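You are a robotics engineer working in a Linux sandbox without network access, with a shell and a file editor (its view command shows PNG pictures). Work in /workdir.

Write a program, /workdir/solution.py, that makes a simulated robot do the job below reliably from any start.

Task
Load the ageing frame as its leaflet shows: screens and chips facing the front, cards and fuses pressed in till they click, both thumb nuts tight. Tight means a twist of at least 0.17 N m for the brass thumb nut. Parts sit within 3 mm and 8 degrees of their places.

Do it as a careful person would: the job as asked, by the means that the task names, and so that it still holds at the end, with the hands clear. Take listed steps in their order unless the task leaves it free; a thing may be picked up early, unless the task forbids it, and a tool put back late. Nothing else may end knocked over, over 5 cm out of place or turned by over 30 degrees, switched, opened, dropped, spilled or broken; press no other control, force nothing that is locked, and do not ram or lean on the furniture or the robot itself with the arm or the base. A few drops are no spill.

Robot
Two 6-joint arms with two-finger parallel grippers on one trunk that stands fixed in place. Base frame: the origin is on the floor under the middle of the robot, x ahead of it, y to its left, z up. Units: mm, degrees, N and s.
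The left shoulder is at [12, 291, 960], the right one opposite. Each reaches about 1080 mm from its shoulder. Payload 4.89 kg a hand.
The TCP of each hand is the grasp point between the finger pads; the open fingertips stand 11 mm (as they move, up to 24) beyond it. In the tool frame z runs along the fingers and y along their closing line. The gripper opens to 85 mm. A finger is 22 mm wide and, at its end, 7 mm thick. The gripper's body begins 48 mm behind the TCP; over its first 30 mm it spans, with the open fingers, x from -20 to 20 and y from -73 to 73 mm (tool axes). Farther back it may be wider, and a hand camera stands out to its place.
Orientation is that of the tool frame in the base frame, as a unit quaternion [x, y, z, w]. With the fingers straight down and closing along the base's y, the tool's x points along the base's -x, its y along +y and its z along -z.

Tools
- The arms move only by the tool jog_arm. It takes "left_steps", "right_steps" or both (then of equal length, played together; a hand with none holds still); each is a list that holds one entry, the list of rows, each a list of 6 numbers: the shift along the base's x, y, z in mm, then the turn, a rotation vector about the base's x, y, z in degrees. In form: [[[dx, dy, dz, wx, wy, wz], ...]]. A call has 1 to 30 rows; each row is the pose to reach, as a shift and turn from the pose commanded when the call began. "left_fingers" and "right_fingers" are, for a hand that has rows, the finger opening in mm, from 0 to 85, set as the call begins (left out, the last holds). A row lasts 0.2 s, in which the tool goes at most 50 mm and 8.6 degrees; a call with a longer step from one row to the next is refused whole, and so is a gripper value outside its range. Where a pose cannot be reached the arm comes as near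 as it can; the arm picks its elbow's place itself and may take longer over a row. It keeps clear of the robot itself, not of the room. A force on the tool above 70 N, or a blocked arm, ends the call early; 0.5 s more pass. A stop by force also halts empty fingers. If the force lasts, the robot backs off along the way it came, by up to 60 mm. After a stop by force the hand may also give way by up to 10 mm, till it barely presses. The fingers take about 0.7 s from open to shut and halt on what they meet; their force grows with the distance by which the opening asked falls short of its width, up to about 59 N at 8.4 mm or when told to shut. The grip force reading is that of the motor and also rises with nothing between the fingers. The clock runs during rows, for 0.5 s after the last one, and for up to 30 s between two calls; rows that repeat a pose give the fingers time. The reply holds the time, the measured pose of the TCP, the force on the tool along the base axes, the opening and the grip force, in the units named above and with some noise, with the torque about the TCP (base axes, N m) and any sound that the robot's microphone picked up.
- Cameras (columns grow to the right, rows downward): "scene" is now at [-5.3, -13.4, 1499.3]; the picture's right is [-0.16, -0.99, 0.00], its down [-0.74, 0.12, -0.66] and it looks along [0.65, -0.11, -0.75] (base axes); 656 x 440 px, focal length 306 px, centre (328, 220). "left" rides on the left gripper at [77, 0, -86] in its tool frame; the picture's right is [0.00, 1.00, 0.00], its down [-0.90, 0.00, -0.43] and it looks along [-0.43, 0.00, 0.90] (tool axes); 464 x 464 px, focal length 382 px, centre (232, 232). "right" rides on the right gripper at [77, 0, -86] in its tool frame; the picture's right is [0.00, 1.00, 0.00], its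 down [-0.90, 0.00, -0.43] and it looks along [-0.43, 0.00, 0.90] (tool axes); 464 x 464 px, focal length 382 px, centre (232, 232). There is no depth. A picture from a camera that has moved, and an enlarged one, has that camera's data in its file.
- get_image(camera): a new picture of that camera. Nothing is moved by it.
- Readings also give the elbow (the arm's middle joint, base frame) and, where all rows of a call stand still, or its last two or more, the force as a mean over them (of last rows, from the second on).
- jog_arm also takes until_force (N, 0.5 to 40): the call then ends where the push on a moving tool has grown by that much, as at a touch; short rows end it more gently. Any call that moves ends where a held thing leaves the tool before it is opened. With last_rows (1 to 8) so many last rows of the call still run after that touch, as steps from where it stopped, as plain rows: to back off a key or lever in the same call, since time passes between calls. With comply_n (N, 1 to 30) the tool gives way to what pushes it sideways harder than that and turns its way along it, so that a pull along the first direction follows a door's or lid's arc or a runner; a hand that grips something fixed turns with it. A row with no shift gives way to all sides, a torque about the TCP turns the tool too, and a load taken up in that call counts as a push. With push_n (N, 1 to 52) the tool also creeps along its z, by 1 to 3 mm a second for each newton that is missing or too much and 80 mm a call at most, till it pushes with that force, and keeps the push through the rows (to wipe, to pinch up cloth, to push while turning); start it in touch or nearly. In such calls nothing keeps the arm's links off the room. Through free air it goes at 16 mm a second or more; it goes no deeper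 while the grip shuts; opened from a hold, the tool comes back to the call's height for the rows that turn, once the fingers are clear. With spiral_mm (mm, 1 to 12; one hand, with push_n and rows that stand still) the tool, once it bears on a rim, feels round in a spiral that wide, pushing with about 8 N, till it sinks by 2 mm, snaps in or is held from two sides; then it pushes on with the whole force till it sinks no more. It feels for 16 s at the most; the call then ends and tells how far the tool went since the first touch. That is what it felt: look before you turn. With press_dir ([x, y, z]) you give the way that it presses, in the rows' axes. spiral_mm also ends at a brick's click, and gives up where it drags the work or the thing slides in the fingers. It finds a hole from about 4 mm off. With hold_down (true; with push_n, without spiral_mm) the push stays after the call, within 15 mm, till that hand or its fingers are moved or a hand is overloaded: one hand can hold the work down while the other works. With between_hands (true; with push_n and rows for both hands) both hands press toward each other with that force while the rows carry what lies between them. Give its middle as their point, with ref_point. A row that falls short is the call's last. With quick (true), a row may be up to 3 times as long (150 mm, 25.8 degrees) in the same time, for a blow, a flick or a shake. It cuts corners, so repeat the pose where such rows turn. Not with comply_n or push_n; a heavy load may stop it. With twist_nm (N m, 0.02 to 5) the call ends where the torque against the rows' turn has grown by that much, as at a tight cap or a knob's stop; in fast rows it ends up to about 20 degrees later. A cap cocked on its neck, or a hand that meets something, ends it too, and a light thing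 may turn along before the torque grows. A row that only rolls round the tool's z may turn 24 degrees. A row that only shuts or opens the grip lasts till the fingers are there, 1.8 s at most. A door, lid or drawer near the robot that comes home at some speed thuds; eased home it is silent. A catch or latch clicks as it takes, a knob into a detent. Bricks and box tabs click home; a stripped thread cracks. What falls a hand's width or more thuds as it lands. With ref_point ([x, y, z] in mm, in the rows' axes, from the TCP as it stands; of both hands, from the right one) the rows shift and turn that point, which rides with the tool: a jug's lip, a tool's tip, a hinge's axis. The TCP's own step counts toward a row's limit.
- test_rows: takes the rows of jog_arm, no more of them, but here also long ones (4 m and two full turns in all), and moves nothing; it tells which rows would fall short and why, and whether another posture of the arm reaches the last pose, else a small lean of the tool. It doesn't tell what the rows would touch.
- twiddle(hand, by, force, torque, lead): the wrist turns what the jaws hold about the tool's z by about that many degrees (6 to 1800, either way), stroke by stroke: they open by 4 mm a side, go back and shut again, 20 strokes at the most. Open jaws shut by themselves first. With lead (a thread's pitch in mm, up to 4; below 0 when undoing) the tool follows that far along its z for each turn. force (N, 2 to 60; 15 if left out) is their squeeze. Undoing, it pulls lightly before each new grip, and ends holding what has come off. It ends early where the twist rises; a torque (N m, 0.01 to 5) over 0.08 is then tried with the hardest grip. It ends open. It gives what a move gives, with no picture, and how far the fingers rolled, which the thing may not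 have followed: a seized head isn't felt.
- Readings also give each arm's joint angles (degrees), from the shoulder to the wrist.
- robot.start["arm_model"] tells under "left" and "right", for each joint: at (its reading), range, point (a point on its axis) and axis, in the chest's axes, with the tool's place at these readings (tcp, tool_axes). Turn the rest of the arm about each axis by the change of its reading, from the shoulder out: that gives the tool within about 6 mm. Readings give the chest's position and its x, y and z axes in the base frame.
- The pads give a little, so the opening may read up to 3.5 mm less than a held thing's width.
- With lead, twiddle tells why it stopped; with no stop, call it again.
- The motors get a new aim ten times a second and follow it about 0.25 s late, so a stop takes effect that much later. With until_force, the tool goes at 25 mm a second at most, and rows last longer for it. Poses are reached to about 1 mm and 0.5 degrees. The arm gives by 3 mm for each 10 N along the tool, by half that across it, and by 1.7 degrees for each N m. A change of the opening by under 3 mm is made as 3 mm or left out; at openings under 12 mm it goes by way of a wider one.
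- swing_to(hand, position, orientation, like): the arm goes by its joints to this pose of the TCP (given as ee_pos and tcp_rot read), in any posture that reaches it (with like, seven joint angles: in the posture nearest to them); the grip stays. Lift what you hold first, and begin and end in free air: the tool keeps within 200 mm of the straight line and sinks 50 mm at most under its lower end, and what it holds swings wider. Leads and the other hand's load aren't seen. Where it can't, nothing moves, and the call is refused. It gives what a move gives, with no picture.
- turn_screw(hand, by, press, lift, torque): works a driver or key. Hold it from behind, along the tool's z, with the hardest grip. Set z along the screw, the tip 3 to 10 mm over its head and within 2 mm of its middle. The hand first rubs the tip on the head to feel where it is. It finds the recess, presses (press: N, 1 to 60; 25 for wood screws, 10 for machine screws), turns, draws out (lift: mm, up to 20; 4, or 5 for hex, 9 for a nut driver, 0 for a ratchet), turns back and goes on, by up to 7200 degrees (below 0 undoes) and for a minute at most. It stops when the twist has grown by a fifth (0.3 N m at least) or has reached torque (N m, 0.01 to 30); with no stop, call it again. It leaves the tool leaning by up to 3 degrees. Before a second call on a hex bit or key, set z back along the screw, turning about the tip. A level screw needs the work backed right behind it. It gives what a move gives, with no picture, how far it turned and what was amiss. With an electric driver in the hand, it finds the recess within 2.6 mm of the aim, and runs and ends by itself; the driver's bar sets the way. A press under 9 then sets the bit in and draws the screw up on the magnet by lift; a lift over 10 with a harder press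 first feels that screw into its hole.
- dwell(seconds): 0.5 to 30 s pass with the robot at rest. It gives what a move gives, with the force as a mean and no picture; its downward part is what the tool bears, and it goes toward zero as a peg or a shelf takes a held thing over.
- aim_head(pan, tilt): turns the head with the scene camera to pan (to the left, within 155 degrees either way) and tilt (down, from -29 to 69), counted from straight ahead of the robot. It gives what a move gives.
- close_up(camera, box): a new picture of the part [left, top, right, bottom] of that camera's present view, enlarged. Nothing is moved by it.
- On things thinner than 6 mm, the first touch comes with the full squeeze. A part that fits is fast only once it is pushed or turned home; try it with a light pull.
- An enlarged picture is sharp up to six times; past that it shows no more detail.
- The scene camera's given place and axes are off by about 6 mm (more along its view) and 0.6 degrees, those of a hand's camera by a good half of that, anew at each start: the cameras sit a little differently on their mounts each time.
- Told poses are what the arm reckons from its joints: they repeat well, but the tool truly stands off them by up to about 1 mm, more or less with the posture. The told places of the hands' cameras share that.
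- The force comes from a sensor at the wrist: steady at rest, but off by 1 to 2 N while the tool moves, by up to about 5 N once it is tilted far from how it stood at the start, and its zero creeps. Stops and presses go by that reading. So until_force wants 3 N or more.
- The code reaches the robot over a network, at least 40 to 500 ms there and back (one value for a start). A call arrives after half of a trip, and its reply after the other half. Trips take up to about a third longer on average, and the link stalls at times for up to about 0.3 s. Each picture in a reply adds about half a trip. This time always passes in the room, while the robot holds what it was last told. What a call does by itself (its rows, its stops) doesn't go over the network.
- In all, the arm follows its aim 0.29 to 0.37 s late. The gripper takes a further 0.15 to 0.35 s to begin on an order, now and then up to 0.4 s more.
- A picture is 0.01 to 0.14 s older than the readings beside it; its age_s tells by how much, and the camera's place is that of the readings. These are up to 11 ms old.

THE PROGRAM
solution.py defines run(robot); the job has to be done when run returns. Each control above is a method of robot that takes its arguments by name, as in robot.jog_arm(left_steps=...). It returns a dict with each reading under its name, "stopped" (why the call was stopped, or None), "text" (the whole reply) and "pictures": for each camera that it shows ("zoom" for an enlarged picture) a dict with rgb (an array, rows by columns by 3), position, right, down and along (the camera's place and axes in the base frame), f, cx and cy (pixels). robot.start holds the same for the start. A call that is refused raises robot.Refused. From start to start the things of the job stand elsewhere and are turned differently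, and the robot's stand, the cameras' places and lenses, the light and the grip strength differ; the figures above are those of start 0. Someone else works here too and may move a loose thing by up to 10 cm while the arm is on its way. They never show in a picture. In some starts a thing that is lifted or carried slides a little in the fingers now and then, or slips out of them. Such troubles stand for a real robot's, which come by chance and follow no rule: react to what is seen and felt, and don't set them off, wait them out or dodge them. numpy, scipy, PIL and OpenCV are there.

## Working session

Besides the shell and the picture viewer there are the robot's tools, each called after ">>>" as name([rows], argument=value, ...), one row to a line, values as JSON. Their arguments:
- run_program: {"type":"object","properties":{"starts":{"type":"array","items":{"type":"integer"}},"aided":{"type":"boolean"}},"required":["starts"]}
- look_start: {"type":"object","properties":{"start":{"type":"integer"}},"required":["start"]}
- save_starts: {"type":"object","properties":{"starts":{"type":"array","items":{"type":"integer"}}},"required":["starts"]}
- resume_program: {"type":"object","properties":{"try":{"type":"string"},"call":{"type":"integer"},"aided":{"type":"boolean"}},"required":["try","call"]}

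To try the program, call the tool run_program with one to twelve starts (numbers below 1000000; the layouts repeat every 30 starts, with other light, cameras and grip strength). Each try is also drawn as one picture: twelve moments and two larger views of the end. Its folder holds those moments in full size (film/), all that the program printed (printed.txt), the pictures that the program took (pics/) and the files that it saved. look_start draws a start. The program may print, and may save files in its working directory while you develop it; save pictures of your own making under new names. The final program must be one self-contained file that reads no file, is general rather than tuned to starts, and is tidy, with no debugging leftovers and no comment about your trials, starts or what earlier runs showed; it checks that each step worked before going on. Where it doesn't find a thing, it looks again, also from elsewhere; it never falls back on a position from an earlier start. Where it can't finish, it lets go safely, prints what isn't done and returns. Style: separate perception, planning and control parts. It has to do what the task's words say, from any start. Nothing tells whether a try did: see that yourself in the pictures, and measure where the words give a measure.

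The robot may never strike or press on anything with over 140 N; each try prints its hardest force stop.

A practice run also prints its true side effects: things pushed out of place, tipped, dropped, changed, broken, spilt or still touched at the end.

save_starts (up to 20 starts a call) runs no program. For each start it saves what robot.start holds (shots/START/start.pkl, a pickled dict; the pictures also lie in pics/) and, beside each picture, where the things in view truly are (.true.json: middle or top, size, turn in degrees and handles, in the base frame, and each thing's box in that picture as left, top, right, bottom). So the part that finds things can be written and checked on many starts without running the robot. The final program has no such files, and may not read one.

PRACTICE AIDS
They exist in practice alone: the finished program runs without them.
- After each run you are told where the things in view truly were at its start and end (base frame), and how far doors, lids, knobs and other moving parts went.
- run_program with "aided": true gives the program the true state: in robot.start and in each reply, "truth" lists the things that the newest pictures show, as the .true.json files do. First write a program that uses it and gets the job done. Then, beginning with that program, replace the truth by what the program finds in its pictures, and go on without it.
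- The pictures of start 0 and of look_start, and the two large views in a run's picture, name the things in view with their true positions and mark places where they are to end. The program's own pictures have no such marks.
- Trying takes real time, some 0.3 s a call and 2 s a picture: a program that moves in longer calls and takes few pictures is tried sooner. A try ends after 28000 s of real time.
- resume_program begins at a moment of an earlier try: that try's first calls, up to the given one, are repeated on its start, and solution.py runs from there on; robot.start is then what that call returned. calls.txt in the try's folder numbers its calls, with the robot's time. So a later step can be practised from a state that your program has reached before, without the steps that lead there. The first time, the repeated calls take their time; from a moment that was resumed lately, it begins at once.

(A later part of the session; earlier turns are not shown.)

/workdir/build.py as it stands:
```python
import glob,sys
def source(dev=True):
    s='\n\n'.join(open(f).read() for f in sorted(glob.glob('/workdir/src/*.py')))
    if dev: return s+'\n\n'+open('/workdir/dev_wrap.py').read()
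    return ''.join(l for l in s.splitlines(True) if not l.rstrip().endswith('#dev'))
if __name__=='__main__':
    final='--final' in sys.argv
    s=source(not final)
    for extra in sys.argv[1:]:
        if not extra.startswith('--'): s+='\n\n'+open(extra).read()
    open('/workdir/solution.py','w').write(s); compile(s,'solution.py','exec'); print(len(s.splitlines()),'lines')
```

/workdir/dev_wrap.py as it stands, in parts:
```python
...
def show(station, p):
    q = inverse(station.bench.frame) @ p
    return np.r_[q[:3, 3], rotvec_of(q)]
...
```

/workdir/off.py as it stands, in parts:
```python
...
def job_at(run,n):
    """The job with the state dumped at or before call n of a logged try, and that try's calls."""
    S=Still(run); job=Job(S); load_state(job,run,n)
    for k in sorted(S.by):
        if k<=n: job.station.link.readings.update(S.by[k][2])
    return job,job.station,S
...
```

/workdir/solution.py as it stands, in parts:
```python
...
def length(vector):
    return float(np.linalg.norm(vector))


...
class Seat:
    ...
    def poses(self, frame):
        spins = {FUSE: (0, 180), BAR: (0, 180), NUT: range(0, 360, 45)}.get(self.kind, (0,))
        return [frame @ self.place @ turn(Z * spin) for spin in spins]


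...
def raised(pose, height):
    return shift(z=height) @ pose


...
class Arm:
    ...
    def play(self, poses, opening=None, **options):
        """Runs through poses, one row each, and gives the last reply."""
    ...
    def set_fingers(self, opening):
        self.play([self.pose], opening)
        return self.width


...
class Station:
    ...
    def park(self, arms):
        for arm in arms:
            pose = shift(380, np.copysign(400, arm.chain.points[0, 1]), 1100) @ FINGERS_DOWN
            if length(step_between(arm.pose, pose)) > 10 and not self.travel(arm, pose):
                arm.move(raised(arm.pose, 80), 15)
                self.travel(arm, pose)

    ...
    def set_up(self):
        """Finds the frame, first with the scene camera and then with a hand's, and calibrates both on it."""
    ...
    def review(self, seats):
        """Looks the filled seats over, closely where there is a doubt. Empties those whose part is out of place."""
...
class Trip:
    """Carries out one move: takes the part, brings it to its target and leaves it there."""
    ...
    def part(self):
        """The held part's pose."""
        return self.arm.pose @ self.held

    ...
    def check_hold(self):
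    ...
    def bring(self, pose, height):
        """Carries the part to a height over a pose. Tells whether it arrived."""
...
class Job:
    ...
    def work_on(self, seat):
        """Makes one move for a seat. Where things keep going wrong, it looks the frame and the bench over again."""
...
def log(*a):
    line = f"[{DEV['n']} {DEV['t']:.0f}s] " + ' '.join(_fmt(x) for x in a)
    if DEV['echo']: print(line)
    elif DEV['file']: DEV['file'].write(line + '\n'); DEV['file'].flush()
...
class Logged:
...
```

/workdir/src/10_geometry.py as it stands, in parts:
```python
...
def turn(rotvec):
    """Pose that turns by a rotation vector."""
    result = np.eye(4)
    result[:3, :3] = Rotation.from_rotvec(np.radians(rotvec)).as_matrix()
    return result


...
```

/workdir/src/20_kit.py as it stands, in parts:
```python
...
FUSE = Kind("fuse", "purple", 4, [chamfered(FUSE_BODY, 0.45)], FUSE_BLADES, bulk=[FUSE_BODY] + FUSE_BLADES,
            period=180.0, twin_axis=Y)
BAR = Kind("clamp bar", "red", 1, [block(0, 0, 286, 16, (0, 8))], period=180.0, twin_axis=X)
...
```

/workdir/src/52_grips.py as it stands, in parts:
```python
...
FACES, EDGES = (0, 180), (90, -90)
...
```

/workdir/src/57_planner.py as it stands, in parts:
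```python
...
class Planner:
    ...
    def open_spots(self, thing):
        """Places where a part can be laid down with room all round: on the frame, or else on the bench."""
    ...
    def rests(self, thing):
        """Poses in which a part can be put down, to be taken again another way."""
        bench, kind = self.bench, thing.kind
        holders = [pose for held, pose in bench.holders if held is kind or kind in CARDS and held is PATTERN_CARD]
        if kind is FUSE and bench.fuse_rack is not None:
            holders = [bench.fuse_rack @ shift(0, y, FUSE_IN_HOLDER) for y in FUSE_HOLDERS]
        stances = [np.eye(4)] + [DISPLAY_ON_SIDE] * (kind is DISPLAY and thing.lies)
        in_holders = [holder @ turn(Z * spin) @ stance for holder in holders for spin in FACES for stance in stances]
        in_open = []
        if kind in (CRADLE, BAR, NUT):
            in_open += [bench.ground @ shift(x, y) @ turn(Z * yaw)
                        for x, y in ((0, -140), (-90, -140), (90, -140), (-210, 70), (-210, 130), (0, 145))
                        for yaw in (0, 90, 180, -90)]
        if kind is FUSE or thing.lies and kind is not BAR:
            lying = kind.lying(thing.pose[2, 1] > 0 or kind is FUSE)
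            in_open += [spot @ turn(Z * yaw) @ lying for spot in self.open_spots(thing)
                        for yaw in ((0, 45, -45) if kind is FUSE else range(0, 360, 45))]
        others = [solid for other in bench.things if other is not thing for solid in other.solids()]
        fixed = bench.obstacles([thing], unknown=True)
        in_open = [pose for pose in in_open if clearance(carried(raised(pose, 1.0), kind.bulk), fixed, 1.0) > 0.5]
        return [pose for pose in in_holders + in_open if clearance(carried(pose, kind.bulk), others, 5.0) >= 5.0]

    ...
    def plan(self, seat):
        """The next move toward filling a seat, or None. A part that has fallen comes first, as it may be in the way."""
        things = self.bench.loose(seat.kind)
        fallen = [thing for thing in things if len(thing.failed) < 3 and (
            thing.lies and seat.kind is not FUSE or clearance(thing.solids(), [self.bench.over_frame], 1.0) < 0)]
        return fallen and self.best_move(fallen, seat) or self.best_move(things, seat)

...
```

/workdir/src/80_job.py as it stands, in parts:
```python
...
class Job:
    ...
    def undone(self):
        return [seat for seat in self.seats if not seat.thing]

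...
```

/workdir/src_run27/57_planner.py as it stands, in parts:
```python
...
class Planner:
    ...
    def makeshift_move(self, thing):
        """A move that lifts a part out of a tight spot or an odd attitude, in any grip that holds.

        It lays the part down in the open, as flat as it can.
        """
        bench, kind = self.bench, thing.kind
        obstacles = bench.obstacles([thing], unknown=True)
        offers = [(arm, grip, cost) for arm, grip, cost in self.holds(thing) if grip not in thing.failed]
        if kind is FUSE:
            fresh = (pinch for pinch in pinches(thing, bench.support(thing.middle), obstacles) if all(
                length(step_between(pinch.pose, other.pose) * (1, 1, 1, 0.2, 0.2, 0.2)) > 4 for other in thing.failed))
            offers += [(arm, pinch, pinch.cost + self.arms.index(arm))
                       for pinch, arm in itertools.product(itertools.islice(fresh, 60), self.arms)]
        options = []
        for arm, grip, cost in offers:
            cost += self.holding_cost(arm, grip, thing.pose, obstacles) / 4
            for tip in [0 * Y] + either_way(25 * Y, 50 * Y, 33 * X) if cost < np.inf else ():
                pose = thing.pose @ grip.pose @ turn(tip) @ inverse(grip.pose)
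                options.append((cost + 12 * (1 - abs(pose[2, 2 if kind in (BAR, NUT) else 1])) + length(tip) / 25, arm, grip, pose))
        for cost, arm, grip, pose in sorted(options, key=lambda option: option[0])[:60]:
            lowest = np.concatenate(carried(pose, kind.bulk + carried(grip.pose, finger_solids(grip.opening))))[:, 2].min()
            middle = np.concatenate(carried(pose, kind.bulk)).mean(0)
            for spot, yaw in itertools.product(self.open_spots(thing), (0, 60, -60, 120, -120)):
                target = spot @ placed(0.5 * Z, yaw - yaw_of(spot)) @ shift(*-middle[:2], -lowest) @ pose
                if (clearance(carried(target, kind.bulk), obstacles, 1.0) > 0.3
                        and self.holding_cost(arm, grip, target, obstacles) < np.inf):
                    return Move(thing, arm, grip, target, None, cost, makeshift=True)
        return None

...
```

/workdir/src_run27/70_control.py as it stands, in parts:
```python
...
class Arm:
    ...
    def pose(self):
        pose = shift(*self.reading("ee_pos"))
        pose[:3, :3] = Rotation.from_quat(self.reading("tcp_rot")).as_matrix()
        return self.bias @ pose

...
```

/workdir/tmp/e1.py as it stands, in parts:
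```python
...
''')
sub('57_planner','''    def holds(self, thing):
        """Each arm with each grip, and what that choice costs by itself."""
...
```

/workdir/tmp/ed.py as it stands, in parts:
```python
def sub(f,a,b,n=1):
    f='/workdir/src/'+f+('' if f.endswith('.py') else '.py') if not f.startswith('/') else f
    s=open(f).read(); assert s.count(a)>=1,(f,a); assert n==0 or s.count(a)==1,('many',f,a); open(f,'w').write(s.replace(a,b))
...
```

```bash
cd /workdir && cat tmp/ed.py off.py | head -90
```

```text
def sub(f,a,b,n=1):
    f='/workdir/src/'+f+('' if f.endswith('.py') else '.py') if not f.startswith('/') else f
    s=open(f).read(); assert s.count(a)>=1,(f,a); assert n==0 or s.count(a)==1,('many',f,a); open(f,'w').write(s.replace(a,b))
def cut(f,a,b,new=''):
    """replaces from a up to (not including) b; b None = end of file"""
    f='/workdir/src/'+f+('' if f.endswith('.py') else '.py')
    s=open(f).read(); i=s.index(a); j=len(s) if b is None else s.index(b,i+1); open(f,'w').write(s[:i]+new+s[j:])
"""exec(open('off.py').read()): the program's names plus replay helpers."""
import sys; sys.path.insert(0,'/workdir')
import build,replay,dev
exec(build.source()); DEV['echo']=True
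Logged=lambda r,*a:r
VIEWS={}
_look=Camera.look
def _spy(self,*a,**k):
    v=_look(self,*a,**k); VIEWS[self.link.robot.dev.get('n')]=v; DEV['n']=self.link.robot.dev.get('n'); return v
Camera.look=_spy
class Still:
    """A robot that stands at one call of a logged try."""
    def __init__(s,run): s.R=replay.replies(run); s.by={n:(name,kw,r) for n,name,kw,r in s.R}; s.start=replay.full(s.R[0][3]); s.dev={}
def view_at(still,job,n,cam,parts=1):
    for k in sorted(still.by):
        if k<=n: job.link.readings.update(still.by[k][2])
    ps=[replay.picture(list(still.by[k][2]['pictures'].values())[0]) for k in range(n-parts+1,n+1)]
    return View(stitched(ps) if parts>1 else ps[0],cam.mount,[s for a in job.arms for s in a.solids()])
def station_of(run):
    """The station after its set-up in a logged try, and that try's calls."""
    e=DEV['echo']; DEV['echo']=False
    job=Job(replay.Replay(run)); job.station.set_up(); job.station.survey(); DEV['echo']=e
    return job.station, Still(run)
def seen(st,S,n,cam='right',parts=1):
    return view_at(S,st,n,st.scene if cam=='scene' else [c for c in st.cameras.values() if c.name==cam][0],parts)
def at(st,six): return st.bench.frame@nudge(np.array(six,float))
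def dry(st,verbose=True):
    """Plans the whole job on the bench as known, as if every move worked."""
    import time,copy
    out=[]
    for seat in leaflet_steps():
        for _ in range(5):
            t=time.time(); m=st.planner.plan(seat); t=time.time()-t
            if m is None: print('  NONE',seat.name,[st.bench.local(x.middle).round() for x in st.bench.loose(seat.kind)]); break
            if verbose or not m.seat or m.cost>6: print(' ',seat.name,'seat' if m.seat else ('rest',show(st,m.target).round()),m.arm.side,_fmt(m.grip.label),round(m.cost,1),'from',st.bench.local(m.thing.middle).round(),f'{t:.1f}s')
            m.thing.pose=m.target
            if m.seat: m.thing.fitted=True; break
def job_at(run,n):
    """The job with the state dumped at or before call n of a logged try, and that try's calls."""
    S=Still(run); job=Job(S); load_state(job,run,n)
    for k in sorted(S.by):
        if k<=n: job.station.link.readings.update(S.by[k][2])
    return job,job.station,S
def held_cases(pattern='*'):
    import glob,pickle
    kinds={k.name:k for k in KINDS}
    for f in sorted(glob.glob(f'/workdir/tmp/held_{pattern}.pkl')):
        for c in pickle.load(open(f,'rb')):
            c['kind']=kinds[c['kind']]; yield c
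def views_of(c): return [View(replay.picture(p),m,bl,bi) for p,m,bl,bi in c['views']]
def crop(v,solids_list,points,size=400,cue=None):
    px=v.project(points); mid=(px.min(0)+px.max(0))/2; half=max(np.ptp(px,axis=0).max()*.65,30); k=size/(2*half)
    src=np.clip(v.rgb*min(3,150/np.percentile(v.rgb,70)),0,255) if cue is None else np.dstack([np.clip(cue*255,0,255)]*3)
    M=np.array([[k,0,size/2-k*mid[0]],[0,k,size/2-k*mid[1]]])
    im=cv2.warpAffine(src.astype(np.uint8),M,(size,size),flags=cv2.INTER_CUBIC)
    for solids,col in solids_list:
        for s in solids:
            cv2.polylines(im,[np.round((np.clip(v.hull(s)[1],-3000,3000)*k+M[:,2])*16).astype(np.int32)],True,col,1,cv2.LINE_AA,4)
    return im
def drop_cases(runs='026',kind=None):
    import glob,pickle
    kinds={k.name:k for k in KINDS}
    for r in runs.split(','):
        for f in sorted(glob.glob(f'/workdir/runs/{r}_start*/cases.pkl')):
            run=f.split('/')[-2].replace('_start',':')
            for c in pickle.load(open(f,'rb')):
                if kind is None or any(k in c['kind'] for k in kind.split(',')):
                    c['kind']=kinds[c['kind']]; c['run']=run; yield c
def drop_views(c):
    job,st,S=job_at(c['run'],c['state']); V=[]
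    for n,cam in c['views']:
        v=seen(st,S,n,cam); b=st.arms[cam=='left'].bias; v.told=b@v.told; v.pose=b@v.pose; V.append(v)
    return job,st,S,V
def grid(ims,cols,name='tmp/a.png'):
    from PIL import Image
    ims=list(ims); ims+=[ims[0]*0]*(-len(ims)%cols)
    Image.fromarray(np.vstack([np.hstack(ims[k:k+cols]) for k in range(0,len(ims),cols)])).save(name)
def label(im,text):
    cv2.putText(im,text,(3,13),cv2.FONT_HERSHEY_SIMPLEX,.45,(255,255,0),1,cv2.LINE_AA); return im
```

```bash
cd /workdir && cp -r src src_run29 && cat > tmp/e6.py <<'E'
exec(open('tmp/ed.py').read())
sub('57_planner','''        if kind is FUSE or thing.lies and kind is not BAR:
            lying = kind.lying(thing.pose[2, 1] > 0 or kind is FUSE)
            in_open += [spot @ turn(Z * yaw) @ lying for spot in self.open_spots(thing)
                        for yaw in ((0, 45, -45) if kind is FUSE else range(0, 360, 45))]
''','''        if kind is FUSE:
            in_open += [spot @ turn(Z * yaw) @ kind.lying(True) @ turn(Z * spin)
                        for spot, yaw, spin in itertools.product(self.open_spots(thing), (0, 45, -45), FACES)]
        elif thing.lies and kind is not BAR:
            in_open += [spot @ turn(Z * yaw) @ kind.lying(thing.pose[2, 1] > 0)
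                        for spot, yaw in itertools.product(self.open_spots(thing), range(0, 360, 45))]
''')
E
python3 tmp/e6.py; cat > tmp/t40.py <<'E'
exec(open('off.py').read())
job,st,S=job_at('29:63',287)
import time
seat=job.undone()[0]; print(seat.name)
for i in range(4):
    t=time.time(); m=st.planner.plan(seat); print(m.seat and 'seat', show(st,m.target), m.grip.label, m.cost, m.makeshift, time.time()-t)
    m.thing.pose=m.target
    if m.seat: break
E
python3 tmp/t40.py; cat tmp/res.py
```

```text
fuse 4
None [  53.25  -38.25    2.6   -41.77  100.84 -100.84] ((np.float64(0.0), np.float64(1.8), np.float64(13.0)), 90, -90, 3, 'touch', '') 22.14466461771366 False 6.386667490005493
None [200.19 -36.69 -23.3    0.     0.    -0.03] ((np.float64(0.0), np.float64(1.8), np.float64(14.5)), 90, -35, 3, 'touch', '') 15.737217458356563 False 6.08095121383667
seat [100.2  23.2   0.4   0.    0.    0. ] ((0, 0, 14), 0, 0, 4, '', '') 0.22131782121310697 False 0.03728747367858887
def which(robot, cands):
    import glob
    best = []
    for run, n in cands:
        r, _, s = run.partition(':')
        with open(glob.glob(f'/workdir/runs/{int(r):03d}_start{s}')[0] + '/replies.pkl', 'rb') as f:
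            acc = {}
            while True:
                k, _, _, rep = pickle.load(f); acc.update(rep)
                if k == n: break
        key = lambda r: np.array(r['right_ee_pos'] if 'right_ee_pos' in robot.start else list(r['pictures'].values())[0]['position'])
        best.append((length(key(acc) - key(robot.start)), run, n))
    assert min(best)[0] < 2, (best, list(robot.start))
    return min(best)[1:]
def run(robot):
    run, n = which(robot, CANDS)
    job = resumed(robot, run, n)
    b = job.station.bench
    b.fuse_rack = b.ground @ shift(200, -88)
    for t in b.loose(FUSE): t.studied = False
    job.seats = job.seats[:UPTO]
    job.ROUNDS = 1
    try: job.run()
    except (Trouble, robot.Refused) as trouble: log('STOPPED', str(trouble))
CANDS = [('21:3', 273), ('21:11', 200), ('21:15', 217), ('21:2', 223), ('19:1', 246), ('21:8', 286)]
UPTO = 9
```

```bash
cd /workdir && for d in runs/028_* runs/029_*; do echo -n "$(basename $d): snaps $(grep -c 'snap' $d/log.txt) pressed $(grep -c 'pressed home' $d/log.txt) tight $(grep -c 'twiddle.*torque asked' $d/log.txt) other-sounds: "; grep -o "heard: [a-z ]*" $d/log.txt | sort | uniq -c | tr '\n' ' '; echo; done; grep -n "snap" runs/029_start66/log.txt | cut -c1-250 | tail -3
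```

```text
028_start60: snaps 9 pressed 0 tight 4 other-sounds:       9 heard: snap  
028_start64: snaps 9 pressed 0 tight 4 other-sounds:       9 heard: snap  
028_start65: snaps 9 pressed 0 tight 0 other-sounds:       9 heard: snap  
028_start66: snaps 9 pressed 0 tight 4 other-sounds:       9 heard: snap  
028_start67: snaps 9 pressed 0 tight 4 other-sounds:       9 heard: snap  
028_start69: snaps 9 pressed 0 tight 4 other-sounds:       9 heard: snap  
028_start70: snaps 9 pressed 0 tight 4 other-sounds:       9 heard: snap  
028_start72: snaps 9 pressed 0 tight 4 other-sounds:       9 heard: snap  
028_start73: snaps 9 pressed 0 tight 4 other-sounds:       9 heard: snap  
028_start74: snaps 9 pressed 0 tight 4 other-sounds:       9 heard: snap        2 heard: thud  
028_start75: snaps 9 pressed 0 tight 4 other-sounds:       9 heard: snap  
028_start76: snaps 9 pressed 0 tight 4 other-sounds:       9 heard: snap  
029_start61: snaps 9 pressed 0 tight 4 other-sounds:       9 heard: snap  
029_start62: snaps 9 pressed 0 tight 4 other-sounds:       9 heard: snap  
029_start63: snaps 8 pressed 0 tight 0 other-sounds:       8 heard: snap  
029_start65: snaps 9 pressed 0 tight 4 other-sounds:       9 heard: snap  
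029_start66: snaps 9 pressed 0 tight 4 other-sounds:       9 heard: snap  
029_start68: snaps 9 pressed 0 tight 4 other-sounds:       9 heard: snap  
029_start71: snaps 9 pressed 0 tight 4 other-sounds:       9 heard: snap  
029_start75: snaps 9 pressed 1 tight 4 other-sounds:       9 heard: snap  
029_start77: snaps 9 pressed 0 tight 4 other-sounds:       9 heard: snap  
029_start78: snaps 9 pressed 0 tight 4 other-sounds:       9 heard: snap  
029_start79: snaps 9 pressed 0 tight 4 other-sounds:       9 heard: snap  
029_start80: snaps 9 pressed 0 tight 4 other-sounds:       9 heard: snap  
346:[200 401s]   > jog_arm r 12 {until_force:40} [ 673.8 -142.2  801.5] F [-1.   0.   4.2] M [0.01 0.01 0.  ] w 5.10 g 43.80 heard: snap | stopped in row 11 (right hand): touch
386:[225 447s]   > jog_arm r 11 {until_force:40} [ 705.  -173.2  801.3] F [-0.4 -0.3  3.2] M [ 0.04 -0.01 -0.01] w 5.10 g 42.90 heard: snap | stopped in row 11 (right hand): touch
512:[301 616s]   > jog_arm r 15 {until_force:26} [ 735.5 -203.7  803.2] F [ 1.5  0.3 -4.3] M [ 0.06 -0.13  0.01] w 5.10 g 43.40 heard: snap | stopped in row 12 (right hand): touch
```

```bash
cd /workdir && cat src/70_control.py; cat dev_wrap.py
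```

```text
# ======================================================================================================
# Control
# ======================================================================================================

class Trouble(Exception):
    """Something that the job can't get past."""


class Link:
    """The robot's controls, with its newest readings. clicked tells that a catch was heard to take, and still holds."""

    def __init__(self, robot):
        self.robot, self.readings = robot, dict(robot.start)
        self.clicked = False

    def call(self, control, **arguments):
        reply = getattr(self.robot, control)(**arguments)
        self.readings.update(reply)
        heard = " ".join(line for line in reply["text"].splitlines() if line.startswith("heard"))
        for sound in re.findall("snap|click|pop", heard):
            self.clicked = sound != "pop"
        return reply


class Arm:
    """One arm. bias corrects its told poses, so that both arms agree on where the frame is."""

    RUN_UP = np.array([3.0, 3.0, 3.0, 1.2, 1.2, 1.2])

    def __init__(self, link, side):
        self.link, self.side = link, side
        self.chain = Chain(link.readings, side)
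        self.bias = np.eye(4)
        self.bumps = 0

    def reading(self, name):
        return np.array(self.link.readings[f"{self.side}_{name}"], float)

    @property
    def pose(self):
        pose = shift(*self.reading("ee_pos"))
        pose[:3, :3] = Rotation.from_quat(self.reading("tcp_rot")).as_matrix()
        return self.bias @ pose

    @property
    def width(self):
        return float(self.reading("grip_width"))

    def solids(self):
        joints = self.reading("joint angles")[self.chain.used]
        return carried(self.pose, hand_solids(self.width)) + self.chain.solids(joints)

    def play(self, poses, opening=None, **options):
        """Runs through poses, one row each, and gives the last reply."""
        if opening is not None:
            options[f"{self.side}_fingers"] = round(float(np.clip(opening, 0, WIDE_OPEN)), 1)
        origin = self.pose
        for first in range(0, len(poses), 30):
            part = poses[first:first + 30]
            rows = [step_between(origin, pose).round(3).tolist() for pose in part]
            reply = self.link.call("jog_arm", **{f"{self.side}_steps": [rows]}, **options)
            origin = part[-1]
            if reply["stopped"] or length(step_between(self.pose, origin)) > 20:
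                break
        return reply

    def follow(self, poses, opening=None):
        """Runs through poses in free air. Tells whether it arrived."""
        reply = self.play(poses + poses[-1:], opening)
        self.bumps += bool(reply["stopped"])
        if reply["stopped"] and self.bumps > 3:
            raise Trouble("the arm keeps running into something")
        return not reply["stopped"] and length(step_between(self.pose, poses[-1])) < 5.0

    def move(self, pose, stride, opening=None):
        return self.follow(paced([self.pose, pose], stride), opening)

    def settle(self, pose):
        """Comes to a pose as exactly as it can.

        The arm skips or rounds very short steps, so it takes a run-up; and it stops with some scatter, so that later
        misses are made up for only in part.
        """
        for share in (1, 1 / 2, 1 / 3):
            aim = stepped(self.pose, share * step_between(self.pose, pose))
            self.follow(paced([self.pose, stepped(aim, self.RUN_UP)], 8.0) + [aim])
            miss = step_between(self.pose, pose)
            log('settle', miss)  #dev
            if length(miss[:2]) < 0.3 and length(miss[3:]) < 0.4:
                break

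    def feel(self, pose, force, stride):
        """Moves straight to a pose, but stops at a touch. Tells whether it was stopped."""
        return bool(self.play(paced([self.pose, pose], stride), until_force=force)["stopped"])

    def shove(self, force, travel):
        """Pushes straight down till the force is reached, on something that may give by so much.

        The arm gives more along the tool than across it, so its aim leans a little the way of the tool.
        """
        along = self.pose[:3, 2]
        way = -Z - 0.5 * along * along[2]
        self.feel(shift(*way / -way[2] * (max(travel, 0) + force / 2 + 4)) @ self.pose, force, force / 16)

    def press(self, force, **options):
        """Pushes straight down with a force. The push stays till ease is called."""
        self.play([self.pose] * 4, push_n=force, press_dir=[0, 0, -1], **options)

    def ease(self):
        """Takes a push back."""
        for _ in range(3):
            if self.reading("ft_force")[2] > 5.0:
                self.press(2)

    def twiddle(self, by, torque, lead):
        return self.link.call("twiddle", hand=self.side, by=by, force=20, torque=torque, lead=lead)

    def set_fingers(self, opening):
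        self.play([self.pose], opening)
        return self.width


class Camera:
    """The scene camera, or the one on an arm. mount corrects its told place."""

    def __init__(self, link, name, arms, arm=None):
        self.link, self.name, self.arms, self.arm = link, name, arms, arm
        self.whole = View(link.readings["pictures"][name])
        self.seat = inverse(arm.pose) @ self.whole.told if arm else self.whole.told
        self.mount = None

    def look(self, points=None, margin=1.0, tiles=1):
        """A new picture. With points it is enlarged round them; it may be put together from tiles x tiles."""
        pose = self.arm.pose @ self.seat if self.arm else self.seat
        size, zoom, middle = self.whole.size, 1.0, self.whole.centre
        if points is not None:
            pixels = self.whole.project(points, pose if self.mount is None else pose @ self.mount) + 0.5
            zoom = min(6.0 / tiles, float(np.min(size / (margin * np.ptp(pixels, axis=0) + 1))))
            middle = (pixels.min(0) + pixels.max(0)) / 2
        if max(zoom, 1.0) * tiles < 1.15:
            picture = self.link.call("get_image", camera=self.name)["pictures"][self.name]
        else:
            extent = size / max(zoom, 1.0)
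            corner = np.clip(middle - extent / 2, 0, size - extent)
            boxes = [np.r_[corner + extent * cell / tiles, corner + extent * np.add(cell, 1) / tiles]
                     for cell in itertools.product(range(tiles), repeat=2)]
            picture = stitched([self.link.call("close_up", camera=self.name, box=each.round(3).tolist())
                                ["pictures"]["zoom"] for each in boxes])
        return View(picture, self.mount, [solid for arm in self.arms for solid in arm.solids()],
                    self.arm.bias if self.arm else None)
import pickle, time, os, sys, traceback
np.set_printoptions(precision=2, suppress=True, linewidth=200)
DEV = {'n': 0, 't': 0.0, 'file': None, 'echo': False}
def _fmt(a):
    if isinstance(a, (float, np.floating)): return f'{a:.2f}'
    if isinstance(a, dict): return '{' + ', '.join(f'{k}:{_fmt(v)}' for k, v in a.items()) + '}'
    if isinstance(a, (list, tuple)): return '(' + ', '.join(_fmt(v) for v in a) + ')'
    return str(a)
def log(*a):
    line = f"[{DEV['n']} {DEV['t']:.0f}s] " + ' '.join(_fmt(x) for x in a)
    if DEV['echo']: print(line)
    elif DEV['file']: DEV['file'].write(line + '\n'); DEV['file'].flush()
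def _bare(r):
    r = dict(r); r['pictures'] = {k: {a: b for a, b in p.items() if a != 'rgb'} for k, p in (r.get('pictures') or {}).items()}
    return r
def show(station, p):
    q = inverse(station.bench.frame) @ p
    return np.r_[q[:3, 3], rotvec_of(q)]
def truth_near(station, thing):
    T = [t for t in station.link.readings.get('truth', []) if length(np.array(t['centre']) - thing.middle) < 32 and thing.kind.name.split()[-1] in t['name']]
    return [(station.bench.local(t['centre']), t['foot_top_z'], t['yaw'], t['tilt']) for t in T]
def truth_off(station, thing):
    k = thing.kind; pts = np.concatenate(k.bulk); mid = carry(thing.pose, (pts.min(0) + pts.max(0)) / 2)
    T = [t for t in station.link.readings.get('truth', []) if k.name.split()[-1] in t['name'] and length(np.array(t['centre']) - mid) < 22]
    return [(((np.array(t['centre']) - mid) @ thing.pose[:3, :3]).round(1), t['tilt'], round(tilt_of(thing.pose)), t['foot_top_z']) for t in T[:1]]
_SKIP = ('time_s', 'left_', 'right_', 'chest', 'head pan')
class Logged:
    def __init__(self, robot, first=0):
        self.robot, self.start, self.Refused = robot, robot.start, robot.Refused
        DEV['n'] = first; DEV['file'] = open('log.txt', 'w'); self.out = open('replies.pkl', 'wb')
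        pickle.dump((first, 'start', {}, _bare(robot.start)), self.out)
    def __getattr__(self, name):
        def call(**kw):
            try: r = getattr(self.robot, name)(**kw)
            except self.Refused as e:
                log('REFUSED', name, e); raise
            DEV['n'] += 1; DEV['t'] = r.get('time_s', DEV['t'])
            pickle.dump((DEV['n'], name, kw, _bare(r)), self.out); self.out.flush()
            words = ' | '.join(l for l in r['text'].splitlines() if l.strip() and not l.startswith(_SKIP) and 'joints allow' not in l).replace('the force on the tool changed by as much as was asked; the commanded pose now lies on the row\'s line, as far along as the tool got', 'touch')
            if name not in ('get_image', 'close_up'):
                side = kw.get('hand') or ('left' if 'left_steps' in kw else 'right')
                opts = {k: v for k, v in kw.items() if not k.endswith('_steps')}
                rows = kw.get(side + '_steps', [[]])[0]
                log('  >', name, side[0], len(rows), opts, np.array(r[side + '_ee_pos']), 'F', np.array(r[side + '_ft_force']), 'M', np.array(r[side + '_moment']), 'w', r[side + '_grip_width'], 'g', r[side + '_gripper_force'], words[:400])
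            return r
        return call
def dump_state(job):
    st, b = job.station, job.station.bench
    if not DEV['file'] or b is None: return
    state = dict(frame=b.frame, rack=b.fuse_rack, leaflet=b.leaflet, holders=[(k.name, p) for k, p in b.holders], surveyed=b.surveyed,
                 things=[(t.kind.name, t.pose, t.fitted, not t.doubtful) for t in b.things],
                 seats=[None if s.thing is None else b.things.index(s.thing) for s in job.seats],
                 cams=[(c.mount, c.seat) for c in [st.scene] + list(st.cameras.values())], bias=[a.bias for a in st.arms])
    with open('states.pkl', 'ab') as f: pickle.dump((DEV['n'], state), f)
def states_of(run):
    import glob
    r, _, s = str(run).partition(':'); out = {}
    with open(glob.glob(f'/workdir/runs/{int(r):03d}_start{s or "*"}')[0] + '/states.pkl', 'rb') as f:
        while True:
            try: n, state = pickle.load(f); out[n] = state
            except EOFError: return out
def load_state(job, run, n):
    states = states_of(run); state = states[max(k for k in states if k <= n)]
    st = job.station; kinds = {k.name: k for k in KINDS}
    b = st.bench = Bench(state['frame']); st.planner = Planner(b, st.arms)
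    b.fuse_rack, b.leaflet, b.surveyed = state['rack'], state['leaflet'], state['surveyed']
    b.holders = [(kinds[k], p) for k, p in state['holders']]
    for k, p, fitted, studied in state['things']:
        t = Thing(kinds[k], p); t.fitted, t.doubtful = fitted, t.lies and not studied; b.things.append(t)
    for s, k in zip(job.seats, state['seats']): s.thing = None if k is None else b.things[k]
    for c, (mount, seat) in zip([st.scene] + list(st.cameras.values()), state['cams']): c.mount, c.seat = mount, seat
    for a, bias in zip(st.arms, state['bias']): a.bias = bias
def resumed(robot, run, n):
    import glob, json
    from PIL import Image
    r, _, s = str(run).partition(':'); folder = glob.glob(f'/workdir/runs/{int(r):03d}_start{s or "*"}')[0]
    first = pickle.load(open(folder + '/replies.pkl', 'rb'))[3]
    start = dict(first)
    with open(folder + '/replies.pkl', 'rb') as f:
        while True:
            k, _, _, rep = pickle.load(f); start.update(rep)
            if k >= n: break
    start.update({k: v for k, v in robot.start.items() if k not in ('pictures', 'arm_model')})
    start['pictures'] = {k: dict(p, rgb=np.full((440, 656, 3) if k == 'scene' else (464, 464, 3), 128, np.uint8)) for k, p in first['pictures'].items()}
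    robot = Logged(robot, n); robot.start = start
    job = Job(robot); load_state(job, run, n)
    return job
```

```bash
cd /workdir && cat tmp/drop2.py; grep -h -B3 "left the tool" runs/02[5789]_*/log.txt | grep "left the tool" | cut -c1-140 | head -30
```

```text
class Dropped(Exception): pass
def run(robot):
    robot = Logged(robot); job = Job(robot); st = job.station
    rng = np.random.default_rng(int(robot.start['pictures']['scene']['rgb'].astype(int).sum()))
    KEEP = ('pattern card', 'driver card 1', 'fuse 1', 'clamp bar', 'thumb nut 1', 'cradle 1', 'cradle 2', 'cradle 3', 'cradle 4', 'display 1', 'display 2', 'display 3', 'display 4')
    job.seats = [s for s in job.seats if s.name in KEEP]
    todo = {'pattern card', 'driver card 1', 'fuse 1', 'thumb nut 1', *rng.choice([f'cradle {k}' for k in (1, 2, 3, 4)], 2, replace=False), *rng.choice([f'display {k}' for k in (1, 2, 3, 4)], 2, replace=False)}
    if rng.random() < .4: todo.add('clamp bar')
    now = [None]; bring = Trip.bring
    def dropping(trip, pose, height):
        arm = trip.arm
        if now[0] in todo and length(trip.part[:2, 3] - pose[:2, 3]) > 40:
            todo.discard(now[0])
            def cutting(poses, opening=None):
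                k = int(rng.integers(1, max(min(len(poses) - 3, 12), 2)))
                arm.play(poses[:k]); arm.play(poses[k:k + 3] + poses[k + 2:k + 3] * 3, arm.width + 9)
                log('DROP', trip.kind.name, k, show(st, trip.part))
                arm.play(poses[k + 2:] + poses[-1:], 0); arm.set_fingers(0)
                raise Dropped
            arm.follow = cutting
            try: bring(trip, pose, height)
            except Dropped: pass
            finally: del arm.follow
            trip.check_hold()
        return bring(trip, pose, height)
    Trip.bring = dropping
    st.set_up()
    for seat in job.seats:
        now[0] = seat.name
        try:
            while not seat.thing or any(t.lies and t.kind is not FUSE or b.local(t.middle)[2] > 0 and abs(b.local(t.middle)[0]) < 150 for b in [st.bench] for t in b.loose(seat.kind)) and seat.name in SPARE and (seat := extra(seat)): job.work_on(seat)
            log('DONE', seat.name)
        except Trouble as t: log('FAILED', seat.name, str(t))
        except Exception: log('FAILED', seat.name, traceback.format_exc())
    st.park(st.arms)
[60 134s]   > jog_arm r 22 {} [ 771.9 -176.9  934.6] F [0.1 0.1 1. ] M [0.02 0.04 0.  ] w 0.00 g 49.20 heard: thud, thud | stopped in row 11
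[2121 4754s]   > jog_arm r 20 {} [526.8 -10.3 894.2] F [-0.9  0.6 -1.3] M [-0.05 -0.07  0.06] w 0.00 g 55.50 stopped in row 6 (right hand): 
[2159 4921s]   > jog_arm r 18 {} [505.6  18.8 843.2] F [-0.5  0.  -0.3] M [ 0.06 -0.03  0.04] w 5.80 g 1.60 stopped in row 5 (right hand): t
[2205 5114s]   > jog_arm r 30 {} [569.8  -1.  927.3] F [-0.3  0.5  0. ] M [ 0.   -0.04  0.02] w 14.10 g 0.60 heard: thud | stopped in row 23
[2337 5466s]   > jog_arm r 20 {} [502.9 -34.  876.4] F [-0.4  0.3 -1.3] M [-0.03  0.    0.06] w 0.00 g 55.50 stopped in row 5 (right hand): 
[180 453s]   > jog_arm r 6 {} [ 728.1 -337.1  828.5] F [ 0.1 -0.2 -0.5] M [ 0.04  0.   -0.02] w 0.00 g 41.60 stopped in row 4 (right hand): 
[329 668s]   > jog_arm r 16 {} [ 491.9 -204.5  874.4] F [-0.9  0.4 -0.3] M [-0.03 -0.1   0.01] w 0.00 g 37.10 stopped in row 5 (right hand):
[592 1498s]   > jog_arm r 16 {} [406.2 -55.6 870.4] F [-0.6  0.6 -1. ] M [-0.09 -0.08  0.  ] w 0.00 g 34.20 stopped in row 4 (right hand): t
[290 780s]   > jog_arm r 5 {} [ 667.1 -365.8  781.9] F [ 0.6 -0.2 -0.4] M [0.02 0.09 0.  ] w 0.00 g 42.00 stopped in row 5 (right hand): the
[298 588s]   > jog_arm r 18 {} [ 659.7 -180.7  880.6] F [-0.3 -0.7  0.2] M [ 0.1  -0.04 -0.02] w 0.00 g 48.60 heard: thud | stopped in row 1
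[459 1285s]   > jog_arm r 30 {} [688.1  99.8 868.6] F [ 0.   0.  -0.2] M [-0.02 -0.01 -0.01] w 0.00 g 47.50 heard: thud | stopped in row 12 
[509 1540s]   > jog_arm r 16 {} [512.6 -92.  886.1] F [ 0.6  0.  -0.5] M [-0.02  0.08 -0.01] w 0.00 g 31.70 stopped in row 5 (right hand): t
[491 1448s]   > jog_arm r 5 {} [511.9  31.7 781.1] F [ 1.3  1.1 -0.2] M [-0.17  0.16  0.  ] w 0.00 g 46.80 stopped in row 5 (right hand): th
[305 825s]   > jog_arm r 16 {} [ 835.1 -287.2  881.5] F [-0.2 -1.   1.2] M [ 0.15 -0.01  0.01] w 0.00 g 63.70 stopped in row 13 (right hand)
```

```bash
cd /workdir && cat > tmp/drop2.py <<'E'
class Dropped(Exception): pass
def run(robot):
    robot = Logged(robot); job = Job(robot); st = job.station
    rng = np.random.default_rng(int(robot.start['pictures']['scene']['rgb'].astype(int).sum()))
    job.seats = [s for s in job.seats if s.name != 'thumb nut 2']
    todo = {s.name for s in job.seats if rng.random() < .42}
    now = [None]; bring = Trip.bring
    def dropping(trip, pose, height):
        arm = trip.arm
        if now[0] in todo and length(trip.part[:2, 3] - pose[:2, 3]) > 40:
            todo.discard(now[0])
            def cutting(poses, opening=None):
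                k = int(rng.integers(1, max(min(len(poses) - 3, 12), 2)))
                arm.play(poses[:k]); arm.play(poses[k:k + 2] + poses[k + 1:k + 2] * 3, arm.width + 9)
                log('DROP', trip.kind.name, k, show(st, trip.part))
                arm.play([raised(arm.pose, 30), raised(arm.pose, 60)]); arm.set_fingers(0); arm.play([raised(arm.pose, -20)])
                raise Dropped
            arm.follow = cutting
            try: bring(trip, pose, height)
            except Dropped: pass
            finally: del arm.follow
            trip.check_hold()
        return bring(trip, pose, height)
    Trip.bring = dropping
    st.set_up()
    for seat in job.seats:
        now[0] = seat.name
        try:
            while not seat.thing: job.work_on(seat)
            log('DONE', seat.name, seat.moves)
        except Trouble as t: log('FAILED', seat.name, str(t))
        except Exception: log('FAILED', seat.name, traceback.format_exc())
    try: st.review(job.seats)
    except Exception: log('FAILED review', traceback.format_exc())
    log('UNDONE', [s.name for s in job.undone()])
    st.park(st.arms)
import builtins
def print(*a): pass
E
python3 build.py tmp/drop2.py; tail -5 solution.py
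```

```text
2601 lines
    except Exception: log('FAILED review', traceback.format_exc())
    log('UNDONE', [s.name for s in job.undone()])
    st.park(st.arms)
import builtins
def print(*a): pass
```

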